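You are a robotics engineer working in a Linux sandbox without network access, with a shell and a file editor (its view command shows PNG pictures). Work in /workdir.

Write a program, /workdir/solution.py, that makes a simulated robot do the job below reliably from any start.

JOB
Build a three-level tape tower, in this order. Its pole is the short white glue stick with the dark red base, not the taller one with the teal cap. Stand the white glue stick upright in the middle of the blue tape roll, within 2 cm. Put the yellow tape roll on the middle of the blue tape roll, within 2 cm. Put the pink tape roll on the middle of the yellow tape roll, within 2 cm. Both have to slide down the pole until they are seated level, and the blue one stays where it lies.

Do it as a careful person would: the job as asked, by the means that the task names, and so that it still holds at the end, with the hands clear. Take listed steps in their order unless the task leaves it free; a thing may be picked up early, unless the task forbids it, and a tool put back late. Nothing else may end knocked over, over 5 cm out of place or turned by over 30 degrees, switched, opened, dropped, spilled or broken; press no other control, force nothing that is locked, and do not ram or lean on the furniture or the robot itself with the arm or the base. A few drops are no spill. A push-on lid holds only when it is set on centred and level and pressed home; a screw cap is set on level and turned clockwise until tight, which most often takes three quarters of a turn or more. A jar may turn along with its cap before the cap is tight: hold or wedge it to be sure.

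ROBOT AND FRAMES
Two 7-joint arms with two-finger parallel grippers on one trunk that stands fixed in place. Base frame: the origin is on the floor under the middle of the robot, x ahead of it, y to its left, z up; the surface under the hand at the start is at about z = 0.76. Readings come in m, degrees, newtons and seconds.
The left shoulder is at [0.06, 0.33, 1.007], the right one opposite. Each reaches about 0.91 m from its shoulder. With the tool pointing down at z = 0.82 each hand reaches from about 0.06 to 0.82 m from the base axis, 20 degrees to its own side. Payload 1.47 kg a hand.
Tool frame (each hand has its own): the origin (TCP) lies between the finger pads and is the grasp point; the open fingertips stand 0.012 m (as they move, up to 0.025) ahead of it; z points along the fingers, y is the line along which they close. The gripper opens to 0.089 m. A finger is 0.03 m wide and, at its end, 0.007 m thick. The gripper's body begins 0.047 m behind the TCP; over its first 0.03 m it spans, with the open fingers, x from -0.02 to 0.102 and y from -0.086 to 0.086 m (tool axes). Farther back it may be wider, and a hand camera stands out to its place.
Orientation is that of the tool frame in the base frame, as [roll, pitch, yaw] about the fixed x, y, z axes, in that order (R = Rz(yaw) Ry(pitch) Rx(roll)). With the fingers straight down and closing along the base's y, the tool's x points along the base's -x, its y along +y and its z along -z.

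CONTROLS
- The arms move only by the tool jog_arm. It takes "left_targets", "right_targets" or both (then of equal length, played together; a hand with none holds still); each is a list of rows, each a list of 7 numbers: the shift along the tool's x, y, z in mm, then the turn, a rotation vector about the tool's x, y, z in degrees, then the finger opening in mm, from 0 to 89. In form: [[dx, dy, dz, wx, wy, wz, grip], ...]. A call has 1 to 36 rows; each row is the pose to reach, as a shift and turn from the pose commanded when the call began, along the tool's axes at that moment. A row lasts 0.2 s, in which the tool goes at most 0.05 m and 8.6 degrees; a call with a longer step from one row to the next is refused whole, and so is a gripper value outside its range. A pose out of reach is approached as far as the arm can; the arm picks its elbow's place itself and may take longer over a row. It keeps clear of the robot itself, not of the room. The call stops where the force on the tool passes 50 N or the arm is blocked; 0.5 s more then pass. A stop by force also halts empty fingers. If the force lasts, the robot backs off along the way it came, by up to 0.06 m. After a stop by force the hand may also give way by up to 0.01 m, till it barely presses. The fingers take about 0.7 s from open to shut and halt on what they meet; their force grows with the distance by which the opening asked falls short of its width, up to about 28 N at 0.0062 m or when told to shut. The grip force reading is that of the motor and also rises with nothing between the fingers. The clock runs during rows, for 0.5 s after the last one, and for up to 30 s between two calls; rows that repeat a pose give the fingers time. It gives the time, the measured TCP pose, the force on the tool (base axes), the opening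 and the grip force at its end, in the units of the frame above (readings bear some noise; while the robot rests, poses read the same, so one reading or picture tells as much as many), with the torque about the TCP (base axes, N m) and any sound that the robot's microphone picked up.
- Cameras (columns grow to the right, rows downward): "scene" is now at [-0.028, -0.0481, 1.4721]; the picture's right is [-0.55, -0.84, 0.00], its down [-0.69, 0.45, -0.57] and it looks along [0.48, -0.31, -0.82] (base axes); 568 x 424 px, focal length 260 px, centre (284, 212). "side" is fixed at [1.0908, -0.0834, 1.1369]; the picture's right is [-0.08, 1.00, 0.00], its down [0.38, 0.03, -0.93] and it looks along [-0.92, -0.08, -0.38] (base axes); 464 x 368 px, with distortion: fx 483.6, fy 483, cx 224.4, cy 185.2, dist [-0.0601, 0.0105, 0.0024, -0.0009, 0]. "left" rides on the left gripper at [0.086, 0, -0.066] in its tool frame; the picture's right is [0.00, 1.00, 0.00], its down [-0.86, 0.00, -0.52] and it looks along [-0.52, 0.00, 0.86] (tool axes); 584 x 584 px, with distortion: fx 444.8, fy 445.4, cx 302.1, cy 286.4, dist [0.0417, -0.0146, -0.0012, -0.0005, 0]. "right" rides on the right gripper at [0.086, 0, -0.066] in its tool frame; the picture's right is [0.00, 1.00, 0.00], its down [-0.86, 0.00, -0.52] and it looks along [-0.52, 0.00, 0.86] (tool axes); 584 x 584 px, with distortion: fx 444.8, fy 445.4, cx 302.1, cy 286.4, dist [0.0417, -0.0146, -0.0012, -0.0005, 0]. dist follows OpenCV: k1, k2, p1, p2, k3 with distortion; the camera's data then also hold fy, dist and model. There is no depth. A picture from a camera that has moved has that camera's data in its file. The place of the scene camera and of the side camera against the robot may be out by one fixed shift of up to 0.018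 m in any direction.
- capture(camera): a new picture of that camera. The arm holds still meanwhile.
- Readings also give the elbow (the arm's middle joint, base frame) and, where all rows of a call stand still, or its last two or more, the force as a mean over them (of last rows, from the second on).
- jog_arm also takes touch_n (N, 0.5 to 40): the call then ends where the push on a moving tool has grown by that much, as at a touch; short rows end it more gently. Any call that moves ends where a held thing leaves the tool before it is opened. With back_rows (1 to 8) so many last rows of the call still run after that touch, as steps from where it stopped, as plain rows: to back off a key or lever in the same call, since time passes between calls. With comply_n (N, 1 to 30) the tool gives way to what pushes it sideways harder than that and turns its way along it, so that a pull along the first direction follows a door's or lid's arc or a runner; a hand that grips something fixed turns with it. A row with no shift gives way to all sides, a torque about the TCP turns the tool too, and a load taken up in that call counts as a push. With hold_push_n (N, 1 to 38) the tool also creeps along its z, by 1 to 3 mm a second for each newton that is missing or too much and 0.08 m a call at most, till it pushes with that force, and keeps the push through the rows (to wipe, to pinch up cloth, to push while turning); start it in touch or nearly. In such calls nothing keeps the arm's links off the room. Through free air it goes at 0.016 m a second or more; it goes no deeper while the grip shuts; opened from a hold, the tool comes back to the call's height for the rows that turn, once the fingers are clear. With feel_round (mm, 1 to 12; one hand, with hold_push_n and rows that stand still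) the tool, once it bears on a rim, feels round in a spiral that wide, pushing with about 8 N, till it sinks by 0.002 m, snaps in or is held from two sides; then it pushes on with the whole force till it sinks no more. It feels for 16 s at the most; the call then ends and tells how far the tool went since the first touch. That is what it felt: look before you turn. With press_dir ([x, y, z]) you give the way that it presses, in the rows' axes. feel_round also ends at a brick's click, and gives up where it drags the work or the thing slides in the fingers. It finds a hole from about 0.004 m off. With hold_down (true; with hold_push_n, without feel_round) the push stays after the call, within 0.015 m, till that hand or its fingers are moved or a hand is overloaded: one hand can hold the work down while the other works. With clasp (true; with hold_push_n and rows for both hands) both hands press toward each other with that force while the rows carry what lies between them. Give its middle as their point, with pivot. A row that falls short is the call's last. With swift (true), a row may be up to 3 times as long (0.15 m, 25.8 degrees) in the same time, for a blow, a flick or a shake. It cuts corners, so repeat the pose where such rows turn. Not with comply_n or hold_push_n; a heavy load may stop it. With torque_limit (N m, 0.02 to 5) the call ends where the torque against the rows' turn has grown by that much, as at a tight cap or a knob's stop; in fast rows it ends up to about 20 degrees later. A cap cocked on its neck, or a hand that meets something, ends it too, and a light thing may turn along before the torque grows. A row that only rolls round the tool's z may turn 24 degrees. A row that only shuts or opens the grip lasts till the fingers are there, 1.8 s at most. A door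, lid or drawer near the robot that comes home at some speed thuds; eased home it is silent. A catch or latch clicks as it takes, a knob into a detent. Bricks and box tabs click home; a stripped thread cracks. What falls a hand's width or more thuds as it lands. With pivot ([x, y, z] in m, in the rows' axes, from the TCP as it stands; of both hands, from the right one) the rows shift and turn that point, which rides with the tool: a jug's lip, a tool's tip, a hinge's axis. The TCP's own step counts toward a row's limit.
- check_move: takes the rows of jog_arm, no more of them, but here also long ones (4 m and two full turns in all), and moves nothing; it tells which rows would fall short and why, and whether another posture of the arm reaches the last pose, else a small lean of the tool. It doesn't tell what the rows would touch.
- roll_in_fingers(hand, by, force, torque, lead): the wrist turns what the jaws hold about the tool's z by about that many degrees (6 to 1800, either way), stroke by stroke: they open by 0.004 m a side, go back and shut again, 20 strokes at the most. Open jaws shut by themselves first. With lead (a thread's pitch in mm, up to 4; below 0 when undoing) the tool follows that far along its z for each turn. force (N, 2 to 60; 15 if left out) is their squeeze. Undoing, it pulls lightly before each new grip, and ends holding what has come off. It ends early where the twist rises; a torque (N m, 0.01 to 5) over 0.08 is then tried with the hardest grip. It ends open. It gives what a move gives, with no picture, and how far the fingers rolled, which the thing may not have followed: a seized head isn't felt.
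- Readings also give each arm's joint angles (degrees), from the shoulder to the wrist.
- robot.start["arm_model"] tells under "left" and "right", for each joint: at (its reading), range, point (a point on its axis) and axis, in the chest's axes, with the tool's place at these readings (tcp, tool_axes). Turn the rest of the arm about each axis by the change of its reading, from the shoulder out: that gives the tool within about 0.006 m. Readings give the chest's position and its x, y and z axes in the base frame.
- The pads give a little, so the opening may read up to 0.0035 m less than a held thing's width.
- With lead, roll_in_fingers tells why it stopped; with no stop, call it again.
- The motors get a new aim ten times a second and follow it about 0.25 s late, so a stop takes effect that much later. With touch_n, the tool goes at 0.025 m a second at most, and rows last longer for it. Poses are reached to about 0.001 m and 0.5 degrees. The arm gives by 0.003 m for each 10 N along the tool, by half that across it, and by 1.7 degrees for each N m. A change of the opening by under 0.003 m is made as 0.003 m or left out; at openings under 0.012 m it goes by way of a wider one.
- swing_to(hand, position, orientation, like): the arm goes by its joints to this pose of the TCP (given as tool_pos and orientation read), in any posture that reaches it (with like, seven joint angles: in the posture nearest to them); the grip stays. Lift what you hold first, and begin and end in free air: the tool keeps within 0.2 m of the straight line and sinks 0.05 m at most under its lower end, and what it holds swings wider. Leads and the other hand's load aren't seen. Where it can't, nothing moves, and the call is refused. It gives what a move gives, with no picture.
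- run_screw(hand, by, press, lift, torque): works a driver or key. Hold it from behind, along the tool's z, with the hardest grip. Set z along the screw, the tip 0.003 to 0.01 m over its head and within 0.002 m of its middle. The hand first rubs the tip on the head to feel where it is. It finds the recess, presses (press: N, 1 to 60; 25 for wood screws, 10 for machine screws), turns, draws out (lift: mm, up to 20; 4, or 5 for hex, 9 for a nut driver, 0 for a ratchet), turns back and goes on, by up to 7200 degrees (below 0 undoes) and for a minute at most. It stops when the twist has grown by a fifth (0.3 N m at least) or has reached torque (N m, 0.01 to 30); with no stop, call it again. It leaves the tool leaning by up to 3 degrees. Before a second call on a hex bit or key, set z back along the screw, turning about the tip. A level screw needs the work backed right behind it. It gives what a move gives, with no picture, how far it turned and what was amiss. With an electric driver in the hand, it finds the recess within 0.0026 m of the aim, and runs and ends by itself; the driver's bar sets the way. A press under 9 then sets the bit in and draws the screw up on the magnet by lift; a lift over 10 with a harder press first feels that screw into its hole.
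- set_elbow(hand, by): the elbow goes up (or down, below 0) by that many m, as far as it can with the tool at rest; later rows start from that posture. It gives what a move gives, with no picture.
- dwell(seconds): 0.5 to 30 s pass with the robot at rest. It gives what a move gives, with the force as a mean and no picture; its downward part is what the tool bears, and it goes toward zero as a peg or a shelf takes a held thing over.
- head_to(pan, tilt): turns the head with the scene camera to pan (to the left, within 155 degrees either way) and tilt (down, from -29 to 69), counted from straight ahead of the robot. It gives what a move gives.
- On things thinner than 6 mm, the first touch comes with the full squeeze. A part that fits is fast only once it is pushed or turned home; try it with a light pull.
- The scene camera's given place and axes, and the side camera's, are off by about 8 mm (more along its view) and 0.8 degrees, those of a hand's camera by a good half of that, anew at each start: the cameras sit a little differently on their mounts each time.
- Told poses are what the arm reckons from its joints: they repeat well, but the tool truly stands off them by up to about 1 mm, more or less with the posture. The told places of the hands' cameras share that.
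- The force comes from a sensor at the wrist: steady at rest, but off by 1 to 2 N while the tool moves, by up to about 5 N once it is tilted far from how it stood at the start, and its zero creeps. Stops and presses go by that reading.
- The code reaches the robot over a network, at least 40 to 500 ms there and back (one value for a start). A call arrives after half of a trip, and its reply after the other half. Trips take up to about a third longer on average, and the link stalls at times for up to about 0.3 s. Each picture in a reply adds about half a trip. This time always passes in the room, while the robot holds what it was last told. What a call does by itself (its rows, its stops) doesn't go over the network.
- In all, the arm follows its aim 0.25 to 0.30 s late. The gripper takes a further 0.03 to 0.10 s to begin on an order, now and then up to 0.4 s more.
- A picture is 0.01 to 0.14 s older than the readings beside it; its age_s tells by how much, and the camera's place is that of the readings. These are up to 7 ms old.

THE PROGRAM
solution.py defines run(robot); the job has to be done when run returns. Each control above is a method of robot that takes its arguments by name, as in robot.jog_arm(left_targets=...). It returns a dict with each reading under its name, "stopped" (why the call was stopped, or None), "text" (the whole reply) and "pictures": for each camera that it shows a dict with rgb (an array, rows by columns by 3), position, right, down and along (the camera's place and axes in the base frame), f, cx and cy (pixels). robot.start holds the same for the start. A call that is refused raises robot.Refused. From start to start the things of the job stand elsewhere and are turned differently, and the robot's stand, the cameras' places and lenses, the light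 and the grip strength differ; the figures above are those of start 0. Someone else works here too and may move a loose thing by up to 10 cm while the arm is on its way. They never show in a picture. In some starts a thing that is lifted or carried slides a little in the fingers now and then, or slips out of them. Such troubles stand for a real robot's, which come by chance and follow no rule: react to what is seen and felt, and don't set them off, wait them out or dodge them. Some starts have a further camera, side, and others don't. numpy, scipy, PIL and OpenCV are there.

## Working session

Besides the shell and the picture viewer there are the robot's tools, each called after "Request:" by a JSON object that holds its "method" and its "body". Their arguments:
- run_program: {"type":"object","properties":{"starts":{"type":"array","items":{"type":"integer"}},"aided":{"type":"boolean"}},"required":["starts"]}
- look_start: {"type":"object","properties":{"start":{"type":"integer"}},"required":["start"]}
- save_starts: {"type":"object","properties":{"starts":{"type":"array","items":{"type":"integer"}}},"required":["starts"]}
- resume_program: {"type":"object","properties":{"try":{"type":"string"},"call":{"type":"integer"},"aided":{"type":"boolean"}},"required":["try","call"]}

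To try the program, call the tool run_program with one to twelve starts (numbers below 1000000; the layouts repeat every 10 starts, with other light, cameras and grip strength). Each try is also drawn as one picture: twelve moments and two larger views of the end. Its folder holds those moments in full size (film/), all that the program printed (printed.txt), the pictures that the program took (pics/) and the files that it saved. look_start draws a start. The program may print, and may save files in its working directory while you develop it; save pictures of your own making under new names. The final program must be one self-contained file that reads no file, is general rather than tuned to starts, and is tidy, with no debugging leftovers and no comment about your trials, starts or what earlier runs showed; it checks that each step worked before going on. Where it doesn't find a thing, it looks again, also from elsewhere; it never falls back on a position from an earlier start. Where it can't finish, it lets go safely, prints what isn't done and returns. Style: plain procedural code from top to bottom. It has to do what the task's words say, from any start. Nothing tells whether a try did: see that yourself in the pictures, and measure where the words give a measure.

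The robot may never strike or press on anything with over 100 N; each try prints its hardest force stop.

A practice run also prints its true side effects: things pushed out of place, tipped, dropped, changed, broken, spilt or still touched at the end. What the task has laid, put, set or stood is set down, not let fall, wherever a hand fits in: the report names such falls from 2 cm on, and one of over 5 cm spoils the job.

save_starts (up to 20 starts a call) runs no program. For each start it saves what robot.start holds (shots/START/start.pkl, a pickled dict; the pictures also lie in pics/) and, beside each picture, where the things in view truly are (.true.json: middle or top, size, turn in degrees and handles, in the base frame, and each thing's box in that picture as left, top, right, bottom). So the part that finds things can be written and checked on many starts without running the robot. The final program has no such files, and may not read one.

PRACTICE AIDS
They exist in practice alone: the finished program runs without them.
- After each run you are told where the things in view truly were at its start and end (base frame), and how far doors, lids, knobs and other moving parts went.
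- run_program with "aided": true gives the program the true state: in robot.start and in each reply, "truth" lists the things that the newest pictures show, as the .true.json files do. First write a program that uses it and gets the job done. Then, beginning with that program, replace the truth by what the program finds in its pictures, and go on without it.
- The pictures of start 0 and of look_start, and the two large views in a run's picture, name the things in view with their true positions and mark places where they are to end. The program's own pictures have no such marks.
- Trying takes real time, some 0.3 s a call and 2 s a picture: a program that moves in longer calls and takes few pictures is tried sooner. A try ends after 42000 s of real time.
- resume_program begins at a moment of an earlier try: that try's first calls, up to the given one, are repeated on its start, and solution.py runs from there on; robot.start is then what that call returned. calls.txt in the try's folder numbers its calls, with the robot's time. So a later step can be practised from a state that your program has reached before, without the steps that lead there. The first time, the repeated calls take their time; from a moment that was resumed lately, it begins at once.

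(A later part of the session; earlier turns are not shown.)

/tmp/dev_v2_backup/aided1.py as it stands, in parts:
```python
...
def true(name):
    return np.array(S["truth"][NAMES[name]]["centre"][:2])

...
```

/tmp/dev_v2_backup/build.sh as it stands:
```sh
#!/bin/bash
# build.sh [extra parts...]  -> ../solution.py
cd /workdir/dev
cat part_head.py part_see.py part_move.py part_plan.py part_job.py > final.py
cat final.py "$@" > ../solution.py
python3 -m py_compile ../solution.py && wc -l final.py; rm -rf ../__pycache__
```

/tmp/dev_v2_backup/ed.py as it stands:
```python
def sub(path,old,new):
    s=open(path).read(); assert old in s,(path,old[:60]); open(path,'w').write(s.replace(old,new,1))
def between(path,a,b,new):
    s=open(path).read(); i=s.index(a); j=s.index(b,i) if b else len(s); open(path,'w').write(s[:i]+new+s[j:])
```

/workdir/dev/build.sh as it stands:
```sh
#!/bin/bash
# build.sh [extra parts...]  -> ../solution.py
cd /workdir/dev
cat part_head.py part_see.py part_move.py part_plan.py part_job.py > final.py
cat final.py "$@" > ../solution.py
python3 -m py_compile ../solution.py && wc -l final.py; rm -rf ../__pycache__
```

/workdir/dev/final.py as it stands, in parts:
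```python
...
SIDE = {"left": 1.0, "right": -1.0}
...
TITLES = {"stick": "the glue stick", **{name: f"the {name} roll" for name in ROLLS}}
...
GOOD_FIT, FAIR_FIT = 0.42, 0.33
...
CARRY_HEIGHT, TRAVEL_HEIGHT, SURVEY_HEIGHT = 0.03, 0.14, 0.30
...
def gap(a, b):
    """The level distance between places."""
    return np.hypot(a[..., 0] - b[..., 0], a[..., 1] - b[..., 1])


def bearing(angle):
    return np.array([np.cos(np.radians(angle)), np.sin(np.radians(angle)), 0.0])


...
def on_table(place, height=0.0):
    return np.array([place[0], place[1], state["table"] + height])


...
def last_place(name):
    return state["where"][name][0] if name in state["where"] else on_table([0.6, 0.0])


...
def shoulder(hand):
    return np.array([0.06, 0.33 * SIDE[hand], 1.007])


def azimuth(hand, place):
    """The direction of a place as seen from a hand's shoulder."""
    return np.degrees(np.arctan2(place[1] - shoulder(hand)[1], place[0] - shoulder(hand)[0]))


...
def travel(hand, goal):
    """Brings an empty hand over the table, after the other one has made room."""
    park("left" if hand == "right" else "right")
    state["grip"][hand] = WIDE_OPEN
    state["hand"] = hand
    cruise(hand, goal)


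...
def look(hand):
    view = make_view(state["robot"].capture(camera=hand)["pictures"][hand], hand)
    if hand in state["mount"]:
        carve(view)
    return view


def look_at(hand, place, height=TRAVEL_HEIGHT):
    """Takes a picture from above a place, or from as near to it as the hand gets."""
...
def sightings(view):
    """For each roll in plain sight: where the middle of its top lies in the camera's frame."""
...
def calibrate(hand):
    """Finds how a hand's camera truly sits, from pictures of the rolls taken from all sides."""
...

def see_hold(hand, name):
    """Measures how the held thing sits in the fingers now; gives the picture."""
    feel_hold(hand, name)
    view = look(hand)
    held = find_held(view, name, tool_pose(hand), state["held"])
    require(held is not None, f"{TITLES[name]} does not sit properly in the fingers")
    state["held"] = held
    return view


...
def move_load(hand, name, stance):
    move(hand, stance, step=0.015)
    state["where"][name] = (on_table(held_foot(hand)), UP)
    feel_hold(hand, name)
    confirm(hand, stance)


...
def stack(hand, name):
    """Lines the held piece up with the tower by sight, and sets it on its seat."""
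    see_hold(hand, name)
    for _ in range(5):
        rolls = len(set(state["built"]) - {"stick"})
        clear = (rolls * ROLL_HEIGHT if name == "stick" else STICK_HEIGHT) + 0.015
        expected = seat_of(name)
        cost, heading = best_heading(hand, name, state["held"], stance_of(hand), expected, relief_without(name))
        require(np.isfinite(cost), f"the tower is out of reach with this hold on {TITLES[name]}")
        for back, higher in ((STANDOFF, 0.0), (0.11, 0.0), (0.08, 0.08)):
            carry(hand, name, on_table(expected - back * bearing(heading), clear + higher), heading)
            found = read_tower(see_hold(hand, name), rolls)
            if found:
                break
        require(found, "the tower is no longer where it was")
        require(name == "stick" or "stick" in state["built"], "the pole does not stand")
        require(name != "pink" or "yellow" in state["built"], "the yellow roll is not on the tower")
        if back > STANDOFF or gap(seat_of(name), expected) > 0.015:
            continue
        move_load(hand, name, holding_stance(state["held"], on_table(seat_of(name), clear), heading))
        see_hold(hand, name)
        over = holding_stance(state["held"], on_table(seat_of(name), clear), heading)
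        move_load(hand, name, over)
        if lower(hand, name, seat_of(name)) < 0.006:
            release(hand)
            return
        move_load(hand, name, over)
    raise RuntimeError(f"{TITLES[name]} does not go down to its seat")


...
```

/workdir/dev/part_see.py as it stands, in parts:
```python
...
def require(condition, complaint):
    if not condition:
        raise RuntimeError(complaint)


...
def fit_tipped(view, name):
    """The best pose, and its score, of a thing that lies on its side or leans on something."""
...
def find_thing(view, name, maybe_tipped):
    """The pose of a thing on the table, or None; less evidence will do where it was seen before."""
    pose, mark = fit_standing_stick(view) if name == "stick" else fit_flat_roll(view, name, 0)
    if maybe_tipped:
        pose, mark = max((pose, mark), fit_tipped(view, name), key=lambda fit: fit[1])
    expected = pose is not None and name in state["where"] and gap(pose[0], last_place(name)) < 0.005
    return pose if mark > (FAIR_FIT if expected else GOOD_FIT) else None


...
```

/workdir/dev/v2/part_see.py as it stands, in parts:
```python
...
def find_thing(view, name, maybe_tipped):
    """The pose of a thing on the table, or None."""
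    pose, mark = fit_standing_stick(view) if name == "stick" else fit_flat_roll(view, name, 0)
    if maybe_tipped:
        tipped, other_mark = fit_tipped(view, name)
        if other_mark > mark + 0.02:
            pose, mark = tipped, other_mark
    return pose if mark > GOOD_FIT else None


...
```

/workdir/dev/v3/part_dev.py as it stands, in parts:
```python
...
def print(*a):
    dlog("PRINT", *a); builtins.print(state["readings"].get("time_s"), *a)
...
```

```bash
cd /workdir/dev; cat > e5.py <<'EOF'
from ed import *
S,J='part_see.py','part_job.py'
sub(S,'''        pose, mark = max((pose, mark), fit_tipped(view, name), key=lambda fit: fit[1])
''','''        tipped, tipped_mark = fit_tipped(view, name)
        if tipped_mark > mark + 0.1 * (mark > GOOD_FIT):
            pose, mark = tipped, tipped_mark
''')
sub(S,'''    """The pose of a thing on the table, or None; less evidence will do where it was seen before."""''',
'''    """The pose of a thing on the table, or None.

    It counts as upright unless a tipped pose fits clearly better. Less evidence will do at the
    place where it was seen before.
    """''')
sub(J,'''    see_hold(hand, name)
    for _ in range(5):
''','''    see_hold(hand, name)
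    misses = 0
    for _ in range(5):
''')
sub(J,'''        move_load(hand, name, over)
    raise RuntimeError(f"{TITLES[name]} does not go down to its seat")
''','''        move_load(hand, name, over)
        misses += 1
        require(misses < 2, f"{TITLES[name]} does not go down to its seat")
    raise RuntimeError(f"{TITLES[name]} could not be lined up with the tower")
''')
EOF
python3 e5.py; echo 'MODE = "onto"' > mode.py; ./build.sh part_dev.py part_fault.py mode.py
python3 - <<'EOF'
import re,glob,numpy as np
# how far is the measured hold from the truth, by grasp tilt (stick only)
import pickle,collections
import final as F
short=lambda t:{"empty glue stick":"stick"}.get(t["name"],t["name"].replace(" washi tape",""))
R=collections.defaultdict(list)
for d in sorted(glob.glob('/workdir/runs/0*/detail.txt')):
    if d<'/workdir/runs/007': continue
    L=open(d).read().split('\n'); tilt=None
    for l in L:
        m=re.match(r"\* plan \['(\w+)'\] -> \['\w+', \[([^]]*)\]",l)
        if m: tilt=float(m[2].split(',')[4])
        m=re.match(r"\* lower \['\w+', '(\w+)'\] -> (\S+)",l)
        if m: R[(m[1],tilt)].append((float(m[2]),d[14:-11]))
for k,v in sorted(R.items()):
    if 0<=k[1]<=30: print(k,len(v),'high:',[(round(a*1000),b) for a,b in v if a>0.004])
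EOF
```

```text
1092 final.pyTraceback (most recent call last):
  File "<stdin>", line 14, in <module>
ValueError: could not convert string to float: 'True'
```

Request:
{"method": "run_program", "body": {"starts": [80,84,87,88], "aided": true}}

```text
start 80: the program ran to its end; ended at 175 s after 114 calls; force stops 0; side effects: none; picture: runs/019_start80/film.png
truly, at the start (base frame, m): empty glue stick middle [0.588, -0.257, 0.797], turned 156.0 degrees; white craft table top [0.85, 0.3, 0.76], turned -90.0 degrees; yellow washi tape middle [0.519, -0.156, 0.767], turned -119.0 degrees; blue washi tape middle [0.628, -0.16, 0.767], turned -90.0 degrees; pink washi tape middle [0.436, -0.076, 0.767], turned 11.0 degrees; green washi tape middle [0.57, 0.075, 0.767], turned -90.0 degrees; teal ink pad lid middle [0.707, -0.331, 0.773], turned -85.0 degrees; coral ink pad lid middle [0.712, -0.232, 0.773], turned -97.0 degrees; teal ink pad middle [0.707, -0.331, 0.767], turned -85.0 degrees; coral ink pad middle [0.712, -0.232, 0.767], turned -97.0 degrees
truly, at the end (base frame, m): empty glue stick middle [0.628, -0.163, 0.797], turned -172.0 degrees; white craft table top [0.85, 0.3, 0.76], turned -90.0 degrees; yellow washi tape middle [0.628, -0.16, 0.782], turned -119.0 degrees; blue washi tape middle [0.628, -0.16, 0.767], turned -89.0 degrees; pink washi tape middle [0.627, -0.16, 0.797], turned 15.0 degrees; black ink pad lid middle [0.716, -0.435, 0.773], turned -74.0 degrees; heart print wing cutout middle [0.7, 0.531, 0.761], its own corners [[0.685, 0.552, 0.76], [0.676, 0.52, 0.761], [0.713, 0.497, 0.765], [0.727, 0.557, 0.76]], 100% lying open; black ink pad middle [0.716, -0.435, 0.767], turned -74.0 degrees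; teal ink pad lid middle [0.707, -0.331, 0.773], turned -85.0 degrees; seven-leaf sprig cutout middle [0.709, 0.558, 0.762], its own corners [[0.682, 0.576, 0.763], [0.691, 0.549, 0.762], [0.727, 0.541, 0.762], [0.736, 0.563, 0.762]], 100% lying open; small lace butterfly middle [0.715, 0.54, 0.762], its own corners [[0.691, 0.56, 0.761], [0.691, 0.519, 0.762], [0.736, 0.511, 0.763], [0.741, 0.564, 0.761]], 100% lying open; teal ink pad middle [0.707, -0.331, 0.767], turned -85.0 degrees; long rose cutout middle [0.734, 0.548, 0.761], its own corners [[0.693, 0.576, 0.761], [0.721, 0.531, 0.761], [0.78, 0.526, 0.761], [0.716, 0.581, 0.761]], 100% lying open; spotted lace butterfly middle [0.746, 0.552, 0.763], its own corners [[0.724, 0.572, 0.763], [0.724, 0.532, 0.763], [0.765, 0.514, 0.763], [0.765, 0.59, 0.763]], 100% lying open; jar lid middle [0.785, 0.423, 0.809], turned -78.0 degrees; texture paste jar middle [0.785, 0.423, 0.786], turned -78.0 degrees
144.4 Setback: made-up drop
175.2 The tower stands.

start 84: the program ran to its end; ended at 267 s after 143 calls; force stops 0; side effects: none; picture: runs/019_start84/film.png
truly, at the start (base frame, m): empty glue stick middle [0.67, -0.096, 0.797], turned -57.0 degrees; white craft table top [0.9, 0.3, 0.76], turned -90.0 degrees; yellow washi tape middle [0.536, -0.009, 0.767], turned -45.0 degrees; blue washi tape middle [0.504, -0.127, 0.767], turned -90.0 degrees; pink washi tape middle [0.462, 0.04, 0.767], turned 12.0 degrees; green washi tape middle [0.62, 0.174, 0.767], turned -90.0 degrees; coral ink pad lid middle [0.762, -0.232, 0.773], turned -97.0 degrees; ink blending tool middle [0.77, -0.15, 0.797], turned -90.0 degrees; coral ink pad middle [0.762, -0.232, 0.767], turned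 -97.0 degrees; teal ink pad lid middle [0.757, -0.331, 0.773], turned -85.0 degrees; teal ink pad middle [0.757, -0.331, 0.767], turned -85.0 degrees
truly, at the end (base frame, m): empty glue stick middle [0.504, -0.128, 0.797], turned -34.0 degrees; white craft table top [0.9, 0.3, 0.76], turned -90.0 degrees; yellow washi tape middle [0.505, -0.127, 0.782], turned -91.0 degrees; blue washi tape middle [0.504, -0.127, 0.767], turned -90.0 degrees; pink washi tape middle [0.504, -0.128, 0.797], turned 2.0 degrees; heart print wing cutout middle [0.75, 0.531, 0.761], its own corners [[0.735, 0.552, 0.76], [0.726, 0.52, 0.761], [0.763, 0.497, 0.765], [0.777, 0.557, 0.76]], 100% lying open; green washi tape middle [0.62, 0.174, 0.767], turned -90.0 degrees; black ink pad lid middle [0.766, -0.435, 0.773], turned -74.0 degrees; teal ink pad lid middle [0.757, -0.331, 0.773], turned -85.0 degrees; seven-leaf sprig cutout middle [0.759, 0.558, 0.762], its own corners [[0.732, 0.576, 0.763], [0.741, 0.549, 0.762], [0.777, 0.541, 0.762], [0.786, 0.563, 0.762]], 100% lying open; small lace butterfly middle [0.765, 0.54, 0.762], its own corners [[0.741, 0.56, 0.761], [0.741, 0.519, 0.762], [0.786, 0.511, 0.763], [0.791, 0.564, 0.761]], 100% lying open; teal ink pad middle [0.757, -0.331, 0.767], turned -85.0 degrees
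81.5 Setback: the glue stick has slipped in the fingers
222.9 Setback: made-up drop
267.3 The tower stands.

start 87: the program ran to its end; ended at 338 s after 184 calls; force stops 0; side effects: none; picture: runs/019_start87/film.png
truly, at the start (base frame, m): empty glue stick middle [0.615, 0.185, 0.797], turned 132.0 degrees; white craft table top [0.85, 0.35, 0.76], turned -90.0 degrees; yellow washi tape middle [0.459, 0.317, 0.767], turned 169.0 degrees; blue washi tape middle [0.502, 0.169, 0.767], turned -90.0 degrees; pink washi tape middle [0.432, -0.014, 0.767], turned -131.0 degrees; ink blending tool middle [0.72, -0.1, 0.797], turned -90.0 degrees; coral ink pad lid middle [0.712, -0.182, 0.773], turned -97.0 degrees; coral ink pad middle [0.712, -0.182, 0.767], turned -97.0 degrees; paste spatula middle [0.792, -0.022, 0.769], turned 6.0 degrees; teal ink pad lid middle [0.707, -0.281, 0.773], turned -85.0 degrees; teal ink pad middle [0.707, -0.281, 0.767], turned -85.0 degrees; green washi tape middle [0.538, 0.27, 0.767], turned -90.0 degrees; amen stamp middle [0.788, -0.262, 0.771], turned -99.0 degrees; heart stamp middle [0.838, -0.222, 0.771], turned -76.0 degrees; mint card middle [0.87, -0.135, 0.76], its own corners [[0.792, -0.087, 0.761], [0.796, -0.189, 0.761], [0.948, -0.184, 0.761], [0.944, -0.082, 0.761]], 100% lying open; black ink pad lid middle [0.716, -0.385, 0.773], turned -74.0 degrees
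truly, at the end (base frame, m): empty glue stick middle [0.502, 0.169, 0.797], turned 50.0 degrees; white craft table top [0.85, 0.35, 0.76], turned -90.0 degrees; yellow washi tape middle [0.502, 0.169, 0.782], turned 131.0 degrees; blue washi tape middle [0.502, 0.169, 0.767], turned -90.0 degrees; pink washi tape middle [0.502, 0.168, 0.797], turned -108.0 degrees; green washi tape middle [0.538, 0.27, 0.767], turned -90.0 degrees; black ink pad lid middle [0.716, -0.385, 0.773], turned -74.0 degrees; black ink pad middle [0.716, -0.385, 0.767], turned -74.0 degrees; heart print wing cutout middle [0.7, 0.581, 0.761], its own corners [[0.685, 0.602, 0.76], [0.676, 0.57, 0.761], [0.713, 0.547, 0.765], [0.727, 0.607, 0.76]], 100% lying open; small lace butterfly middle [0.715, 0.59, 0.762], its own corners [[0.691, 0.61, 0.761], [0.691, 0.569, 0.762], [0.736, 0.561, 0.763], [0.741, 0.614, 0.761]], 100% lying open; teal ink pad lid middle [0.707, -0.281, 0.773], turned -85.0 degrees; jar lid middle [0.785, 0.473, 0.809], turned -78.0 degrees; spotted lace butterfly middle [0.746, 0.602, 0.763], its own corners [[0.724, 0.622, 0.763], [0.724, 0.582, 0.763], [0.765, 0.564, 0.763], [0.765, 0.64, 0.763]], 100% lying open; texture paste jar middle [0.785, 0.473, 0.786], turned -78.0 degrees
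89.1 Setback: made-up drop
113.6 Setback: the glue stick is no longer where it was
338.2 The tower stands.

start 88: the program ran to its end; ended at 216 s after 125 calls; force stops 0; side effects: none; picture: runs/019_start88/film.png
truly, at the start (base frame, m): empty glue stick middle [0.646, -0.218, 0.797], turned -131.0 degrees; white craft table top [0.9, 0.3, 0.76], turned -90.0 degrees; yellow washi tape middle [0.472, 0.18, 0.767], turned 149.0 degrees; blue washi tape middle [0.712, 0.008, 0.767], turned -90.0 degrees; pink washi tape middle [0.493, 0.038, 0.767], turned -26.0 degrees; green washi tape middle [0.62, 0.152, 0.767], turned -90.0 degrees
truly, at the end (base frame, m): empty glue stick middle [0.712, 0.005, 0.797], turned -115.0 degrees; white craft table top [0.9, 0.3, 0.76], turned -90.0 degrees; yellow washi tape middle [0.712, 0.001, 0.782], turned 119.0 degrees; blue washi tape middle [0.715, 0.01, 0.767], turned -91.0 degrees; pink washi tape middle [0.712, 0.01, 0.797], turned -41.0 degrees; heart print wing cutout middle [0.75, 0.531, 0.761], its own corners [[0.735, 0.552, 0.76], [0.726, 0.52, 0.761], [0.763, 0.497, 0.765], [0.777, 0.557, 0.76]], 100% lying open; black ink pad lid middle [0.766, -0.435, 0.773], turned -74.0 degrees; teal ink pad lid middle [0.757, -0.331, 0.773], turned -85.0 degrees; seven-leaf sprig cutout middle [0.759, 0.558, 0.762], its own corners [[0.732, 0.576, 0.763], [0.741, 0.55, 0.762], [0.777, 0.541, 0.762], [0.786, 0.563, 0.762]], 100% lying open; green washi tape middle [0.62, 0.152, 0.767], turned -90.0 degrees; small lace butterfly middle [0.765, 0.54, 0.762], its own corners [[0.741, 0.56, 0.761], [0.741, 0.52, 0.762], [0.786, 0.511, 0.763], [0.791, 0.565, 0.761]], 100% lying open
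182.5 Setback: made-up drop
215.4 The tower stands.
```

```bash
cd /workdir/dev; grep -c SWING ../runs/01[89]*/detail.txt | tr '\n' ' '; echo; python3 - <<'EOF'
import json,glob
T={}
for f in glob.glob('/workdir/shots/*/pics/*.true.json'):
    for t in json.load(open(f))['things']:
        if 'centre' in t and 'size' in t: T.setdefault(t['name'],[]).append((t['centre'],t['size']))
for n,v in sorted(T.items(),key=lambda kv:-kv[1][0][0][2]-kv[1][0][1][2]/2)[:9]:
    print(n,v[0],'x',min(c[0] for c,_ in v),max(c[0] for c,_ in v),'y',min(c[1] for c,_ in v),max(c[1] for c,_ in v))
EOF
./build.sh; awk 'length>120{print FILENAME": "FNR": "length}' part_*.py; python3 -m pyflakes final.py 2>&1 | head; grep -nE "open\(|pickle|truth|start ?[0-9]|TODO|debug" final.py; python3 - <<'EOF'
import ast,re
s=open('/workdir/dev/final.py').read(); t=ast.parse(s)
names=[n.name for n in t.body if isinstance(n,ast.FunctionDef)]+[x.id for n in t.body if isinstance(n,ast.Assign) for x in ast.walk(n.targets[0]) if isinstance(x,ast.Name)]
print('unused:',[n for n in names if len(re.findall(r'\b'+n+r'\b',s))<2])
EOF
```

```text
../runs/018_start63/detail.txt:0 ../runs/018_start70/detail.txt:0 ../runs/018_start71/detail.txt:1 ../runs/018_start72/detail.txt:1 ../runs/018_start73/detail.txt:1 ../runs/018_start74/detail.txt:0 ../runs/018_start75/detail.txt:0 ../runs/018_start76/detail.txt:1 ../runs/018_start77/detail.txt:0 ../runs/018_start78/detail.txt:0 ../runs/018_start79/detail.txt:1 ../runs/019_start80/detail.txt:0 ../runs/019_start84/detail.txt:0 ../runs/019_start87/detail.txt:2 ../runs/019_start88/detail.txt:0 
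empty glue stick ([0.722, 0.013, 0.797], [0.019, 0.019, 0.074]) x 0.575 0.782 y -0.257 0.228
ink blending tool ([0.77, -0.15, 0.797], [0.033, 0.033, 0.074]) x 0.72 0.82 y -0.2 -0.1
jar lid ([0.785, 0.423, 0.809], [0.063, 0.062, 0.013]) x 0.785 0.835 y 0.423 0.473
texture paste jar ([0.785, 0.423, 0.786], [0.06, 0.06, 0.052]) x 0.785 0.785 y 0.423 0.423
amen stamp ([0.838, -0.312, 0.771], [0.045, 0.035, 0.023]) x 0.788 0.838 y -0.312 -0.262
heart stamp ([0.888, -0.272, 0.771], [0.045, 0.035, 0.023]) x 0.838 0.888 y -0.272 -0.222
coral ink pad lid ([0.762, -0.232, 0.773], [0.076, 0.076, 0.012]) x 0.712 0.812 y -0.282 -0.182
teal ink pad lid ([0.757, -0.331, 0.773], [0.076, 0.076, 0.012]) x 0.707 0.757 y -0.331 -0.281
black ink pad lid ([0.766, -0.435, 0.773], [0.076, 0.076, 0.012]) x 0.716 0.766 y -0.435 -0.385
1092 final.py
part_dev.py: 22: 125
part_dev.py: 23: 313
part_dev.py: 28: 225
part_dev.py: 32: 128
part_dev.py: 33: 153
part_dev.py: 34: 178
part_dev.py: 35: 174
part_dev.py: 49: 178
part_dev.py: 60: 133
part_fault.py: 9: 133
part_move.py: 266: 123
part_move.py: 269: 124
python3.13: No module named pyflakes
unused: []
```

```bash
cd /workdir/dev; grep -h -B1 SWING ../runs/018*/detail.txt | cut -c1-150; python3 - <<'EOF'
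import json,glob
T={}
for f in glob.glob('/workdir/shots/*/pics/*.true.json'):
    for t in json.load(open(f))['things']: T.setdefault(t['name'],t)
print(sorted(T)); print([t for n,t in T.items() if 'glue' in n])
EOF
sed -n 255,280p part_move.py
```

```text
  #114 188.7 r n3 [ 0.4339 -0.472   1.0201] [180   0 -21] j [  91   31 -124  123   26   77  -23] o 0.0888 F [0.3, -0.1, 0.0]  
  SWING #115 192.0 right [  91   31 -124  123   26   77  -23] -> [-21 -15   0 124   0  71   0] [0.4333, -0.4722, 1.0205] [-179.9, -0.2, -21.1] None 't
--
  #26 52.2 r n3 [ 0.4342 -0.4724  1.0217] [180   0 -21] j [-132   31  124  122  -26   78   23] o 0.0888 F [-0.2, -0.2, 0.1]  
  SWING #27 55.6 right [-132   31  124  122  -26   78   23] -> [-21 -15   0 124   0  71   0] [0.4335, -0.4724, 1.0217] [-179.8, -0.1, -21.0] None 'tim
--
  #3 8.3 r n3 [ 0.4344 -0.4728  1.0204] [180   0 -21] j [-140   26  129  123  -21   75   19] o 0.0889 F [0.0, -0.3, -0.1]  
  SWING #4 11.9 right [-140   26  129  123  -21   75   19] -> [-21 -15   0 124   0  71   0] [0.4337, -0.4721, 1.0206] [180.0, 0.0, -21.0] None 'time_s
--
  #82 163.5 l n5 [0.4071 0.1301 1.0202] [-180    0  -30] j [-114   18  148  123  -10   72    9] o 0.0888 F [0.3, 0.3, -0.6]  
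  SWING #83 167.5 left [-114   18  148  123  -10   72    9] -> [ 29 -15   1 124   0  71   0] [0.4068, 0.1301, 1.0204] [-179.7, 0.0, -30.1] None 'time_
--
  #5 14.8 l n5 [0.5586 0.1823 1.0197] [-180    0  -16] j [ 83  36 -87  96  36  83 -25] o 0.0889 F [0.4, 0.3, -0.1]  
  SWING #6 17.3 left [ 83  36 -87  96  36  83 -25] -> [17  8 -1 98  0 74  0] [0.5585, 0.1814, 1.0202] [179.9, 0.0, -16.7] None 'time_s: 17.3\nleft_too
['amen stamp', 'black ink pad', 'black ink pad lid', 'blue washi tape', 'coral ink pad', 'coral ink pad lid', 'empty glue stick', 'green washi tape', 'heart print wing cutout', 'heart stamp', 'ink blending tool', 'jar lid', 'leaf stencil', 'paste spatula', 'pink washi tape', 'rainbow binder page', 'seven-leaf sprig cutout', 'small lace butterfly', 'striped binder page', 'tall verse card', 'teal ink pad', 'teal ink pad lid', 'texture paste jar', 'white craft table', 'word strip', 'yellow washi tape']
[{'name': 'empty glue stick', 'centre': [0.722, 0.013, 0.797], 'size': [0.019, 0.019, 0.074], 'yaw': 82.0, 'tilt': 0, 'foot_top_z': [0.76, 0.834], 'box': [121, 278, 142, 337]}]
    return result.x[:6], result.x[6], np.abs(result.fun[7:]).max()


def calibrate(hand):
    """Finds how a hand's camera truly sits, from pictures of the rolls taken from all sides."""
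    for x, y in ((0.6, 0.17), (0.6, 0.0), (0.6, 0.34), (0.48, 0.1)):
        views = [look_at(hand, np.array([x, y * SIDE[hand]]), SURVEY_HEIGHT)]
        sights = sightings(views[0])
        if not sights:
            continue
        anchor = min((name for _, name, _ in sights), key=lambda name: abs(gap(last_place(name), shoulder(hand)) - 0.5))
        for twist, tilt, height, back in ((-100, 0, 0.14, 0), (-40, 0, 0.21, 0.04), (0, 20, 0.14, 0.01), (80, 0, 0.14, 0)):
            heading = azimuth(hand, last_place(anchor))
            distance = min(gap(last_place(anchor), shoulder(hand)) - back, 0.64)
            travel(hand, np.array([*on_table(shoulder(hand) + distance * bearing(heading), height), heading + twist, tilt]))
            views.append(look(hand))
            sights += sightings(views[-1])
        mount, table, worst = solve_mount(sights)
        if worst < 4 and sum(name == anchor for _, name, _ in sights) == len(views):
            state["mount"][hand], state["table"] = mount, table
            for view in views:
                view["eye"], view["axes"] = corrected(view["told"], mount)
                carve(view)
            return
```

View /workdir/runs/018_start76/film.png

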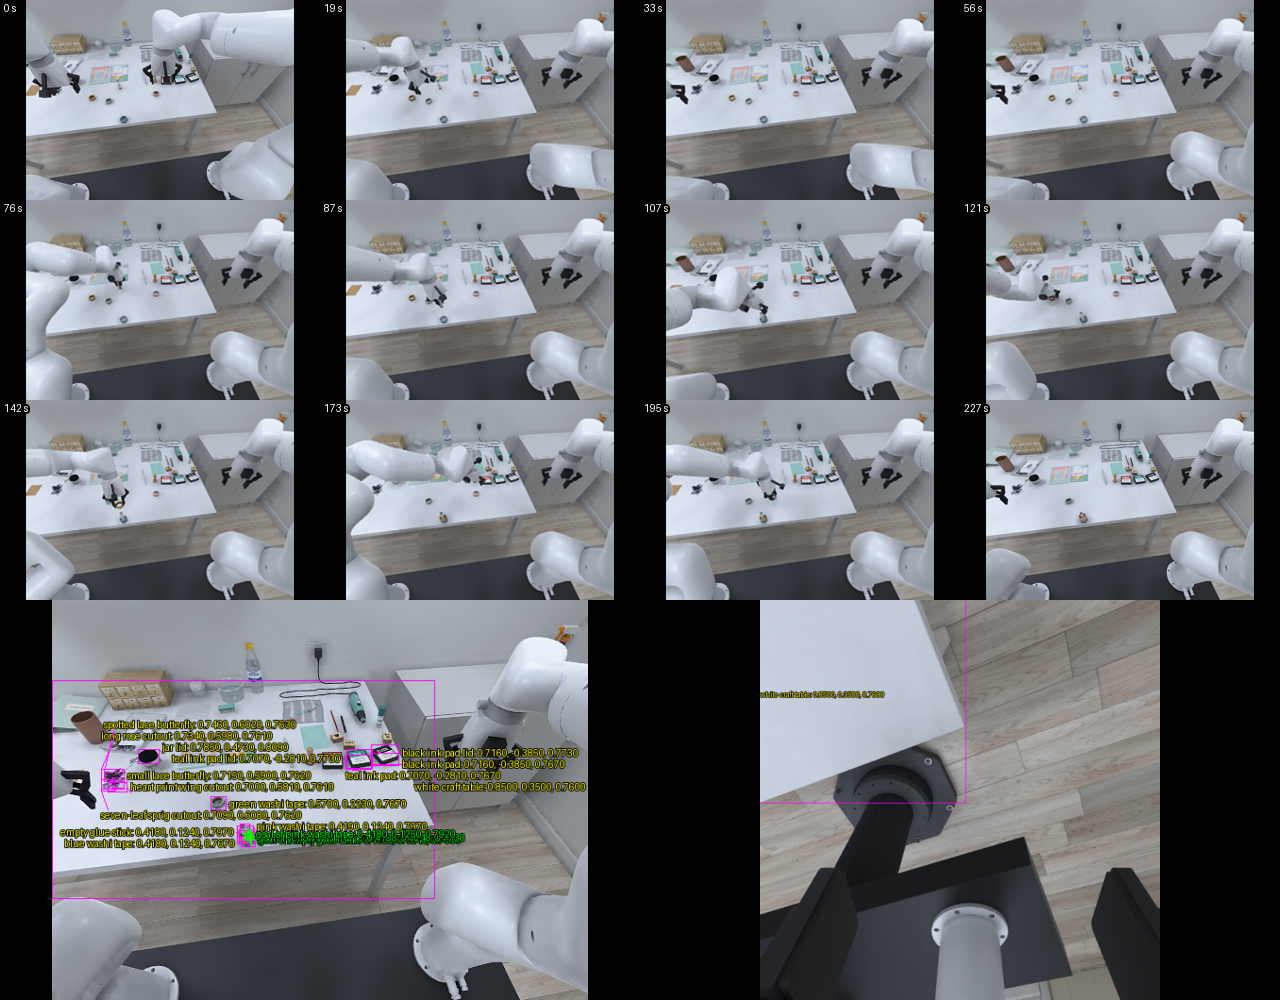

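```bash
cd /workdir/dev; cat > e6.py <<'EOF'
from ed import *
M='part_move.py'
between(M,"def calibrate(hand):","        mount, table, worst = solve_mount",'''def calibrate(hand):
    """Finds how a hand's camera truly sits, from pictures of the rolls taken from all sides."""
    rounds = ((-100, 0, 0.14, 0.0), (-40, 0, 0.21, 0.04), (0, 20, 0.14, 0.01), (80, 0, 0.14, 0.0))
    for x, y in ((0.6, 0.17), (0.6, 0.0), (0.6, 0.34), (0.48, 0.1)):
        views = [look_at(hand, np.array([x, y * SIDE[hand]]), SURVEY_HEIGHT)]
        sights = sightings(views[0])
        if not sights:
            continue
        anchor = min((name for _, name, _ in sights), key=lambda name: abs(gap(last_place(name), shoulder(hand)) - 0.5))
        for twist, tilt, height, back in rounds:
            heading = azimuth(hand, last_place(anchor))
            distance = min(gap(last_place(anchor), shoulder(hand)) - back, 0.64)
            place = on_table(shoulder(hand) + distance * bearing(heading), height)
            travel(hand, np.array([*place, heading + twist, tilt]))
            views.append(look(hand))
            sights += sightings(views[-1])
''')
EOF
python3 e6.py; ./build.sh; mkdir -p v4; cp part_*.py v4/; awk 'length>120{print FNR": "length}' ../solution.py; cmp final.py ../solution.py && md5sum ../solution.py; tail -22 ../solution.py
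```

```text
1094 final.py
eec4bb08e60cbb1539ab42c74e23d634  ../solution.py


def is_stuck():
    latest = state["complaints"][-MOST_REPEATS:]
    return len(latest) == MOST_REPEATS and len(set(latest)) == 1


def run(robot):
    state.update(robot=robot, readings=dict(robot.start), table=NOMINAL_TABLE, mount={}, where={}, built=[],
                 relief=np.full(CELLS.shape[:2], 0.1), shunned=[], complaints=[], stops=0, done=False,
                 hand="left", load=None, fallen=None, grip={hand: WIDE_OPEN for hand in SIDE})
    for _ in range(MOST_STEPS):
        if not succeeds(next_step):
            succeeds(empty_hand)
        if state["done"] or is_stuck():
            break
    if state["mount"] and not state["done"]:
        succeeds(inspect_tower)
    for hand in SIDE:
        succeeds(park, hand)
    missing = [TITLES[name] for name in missing_pieces()]
    print("Not in place: " + ", ".join(missing) if missing else "The tower stands.")
```

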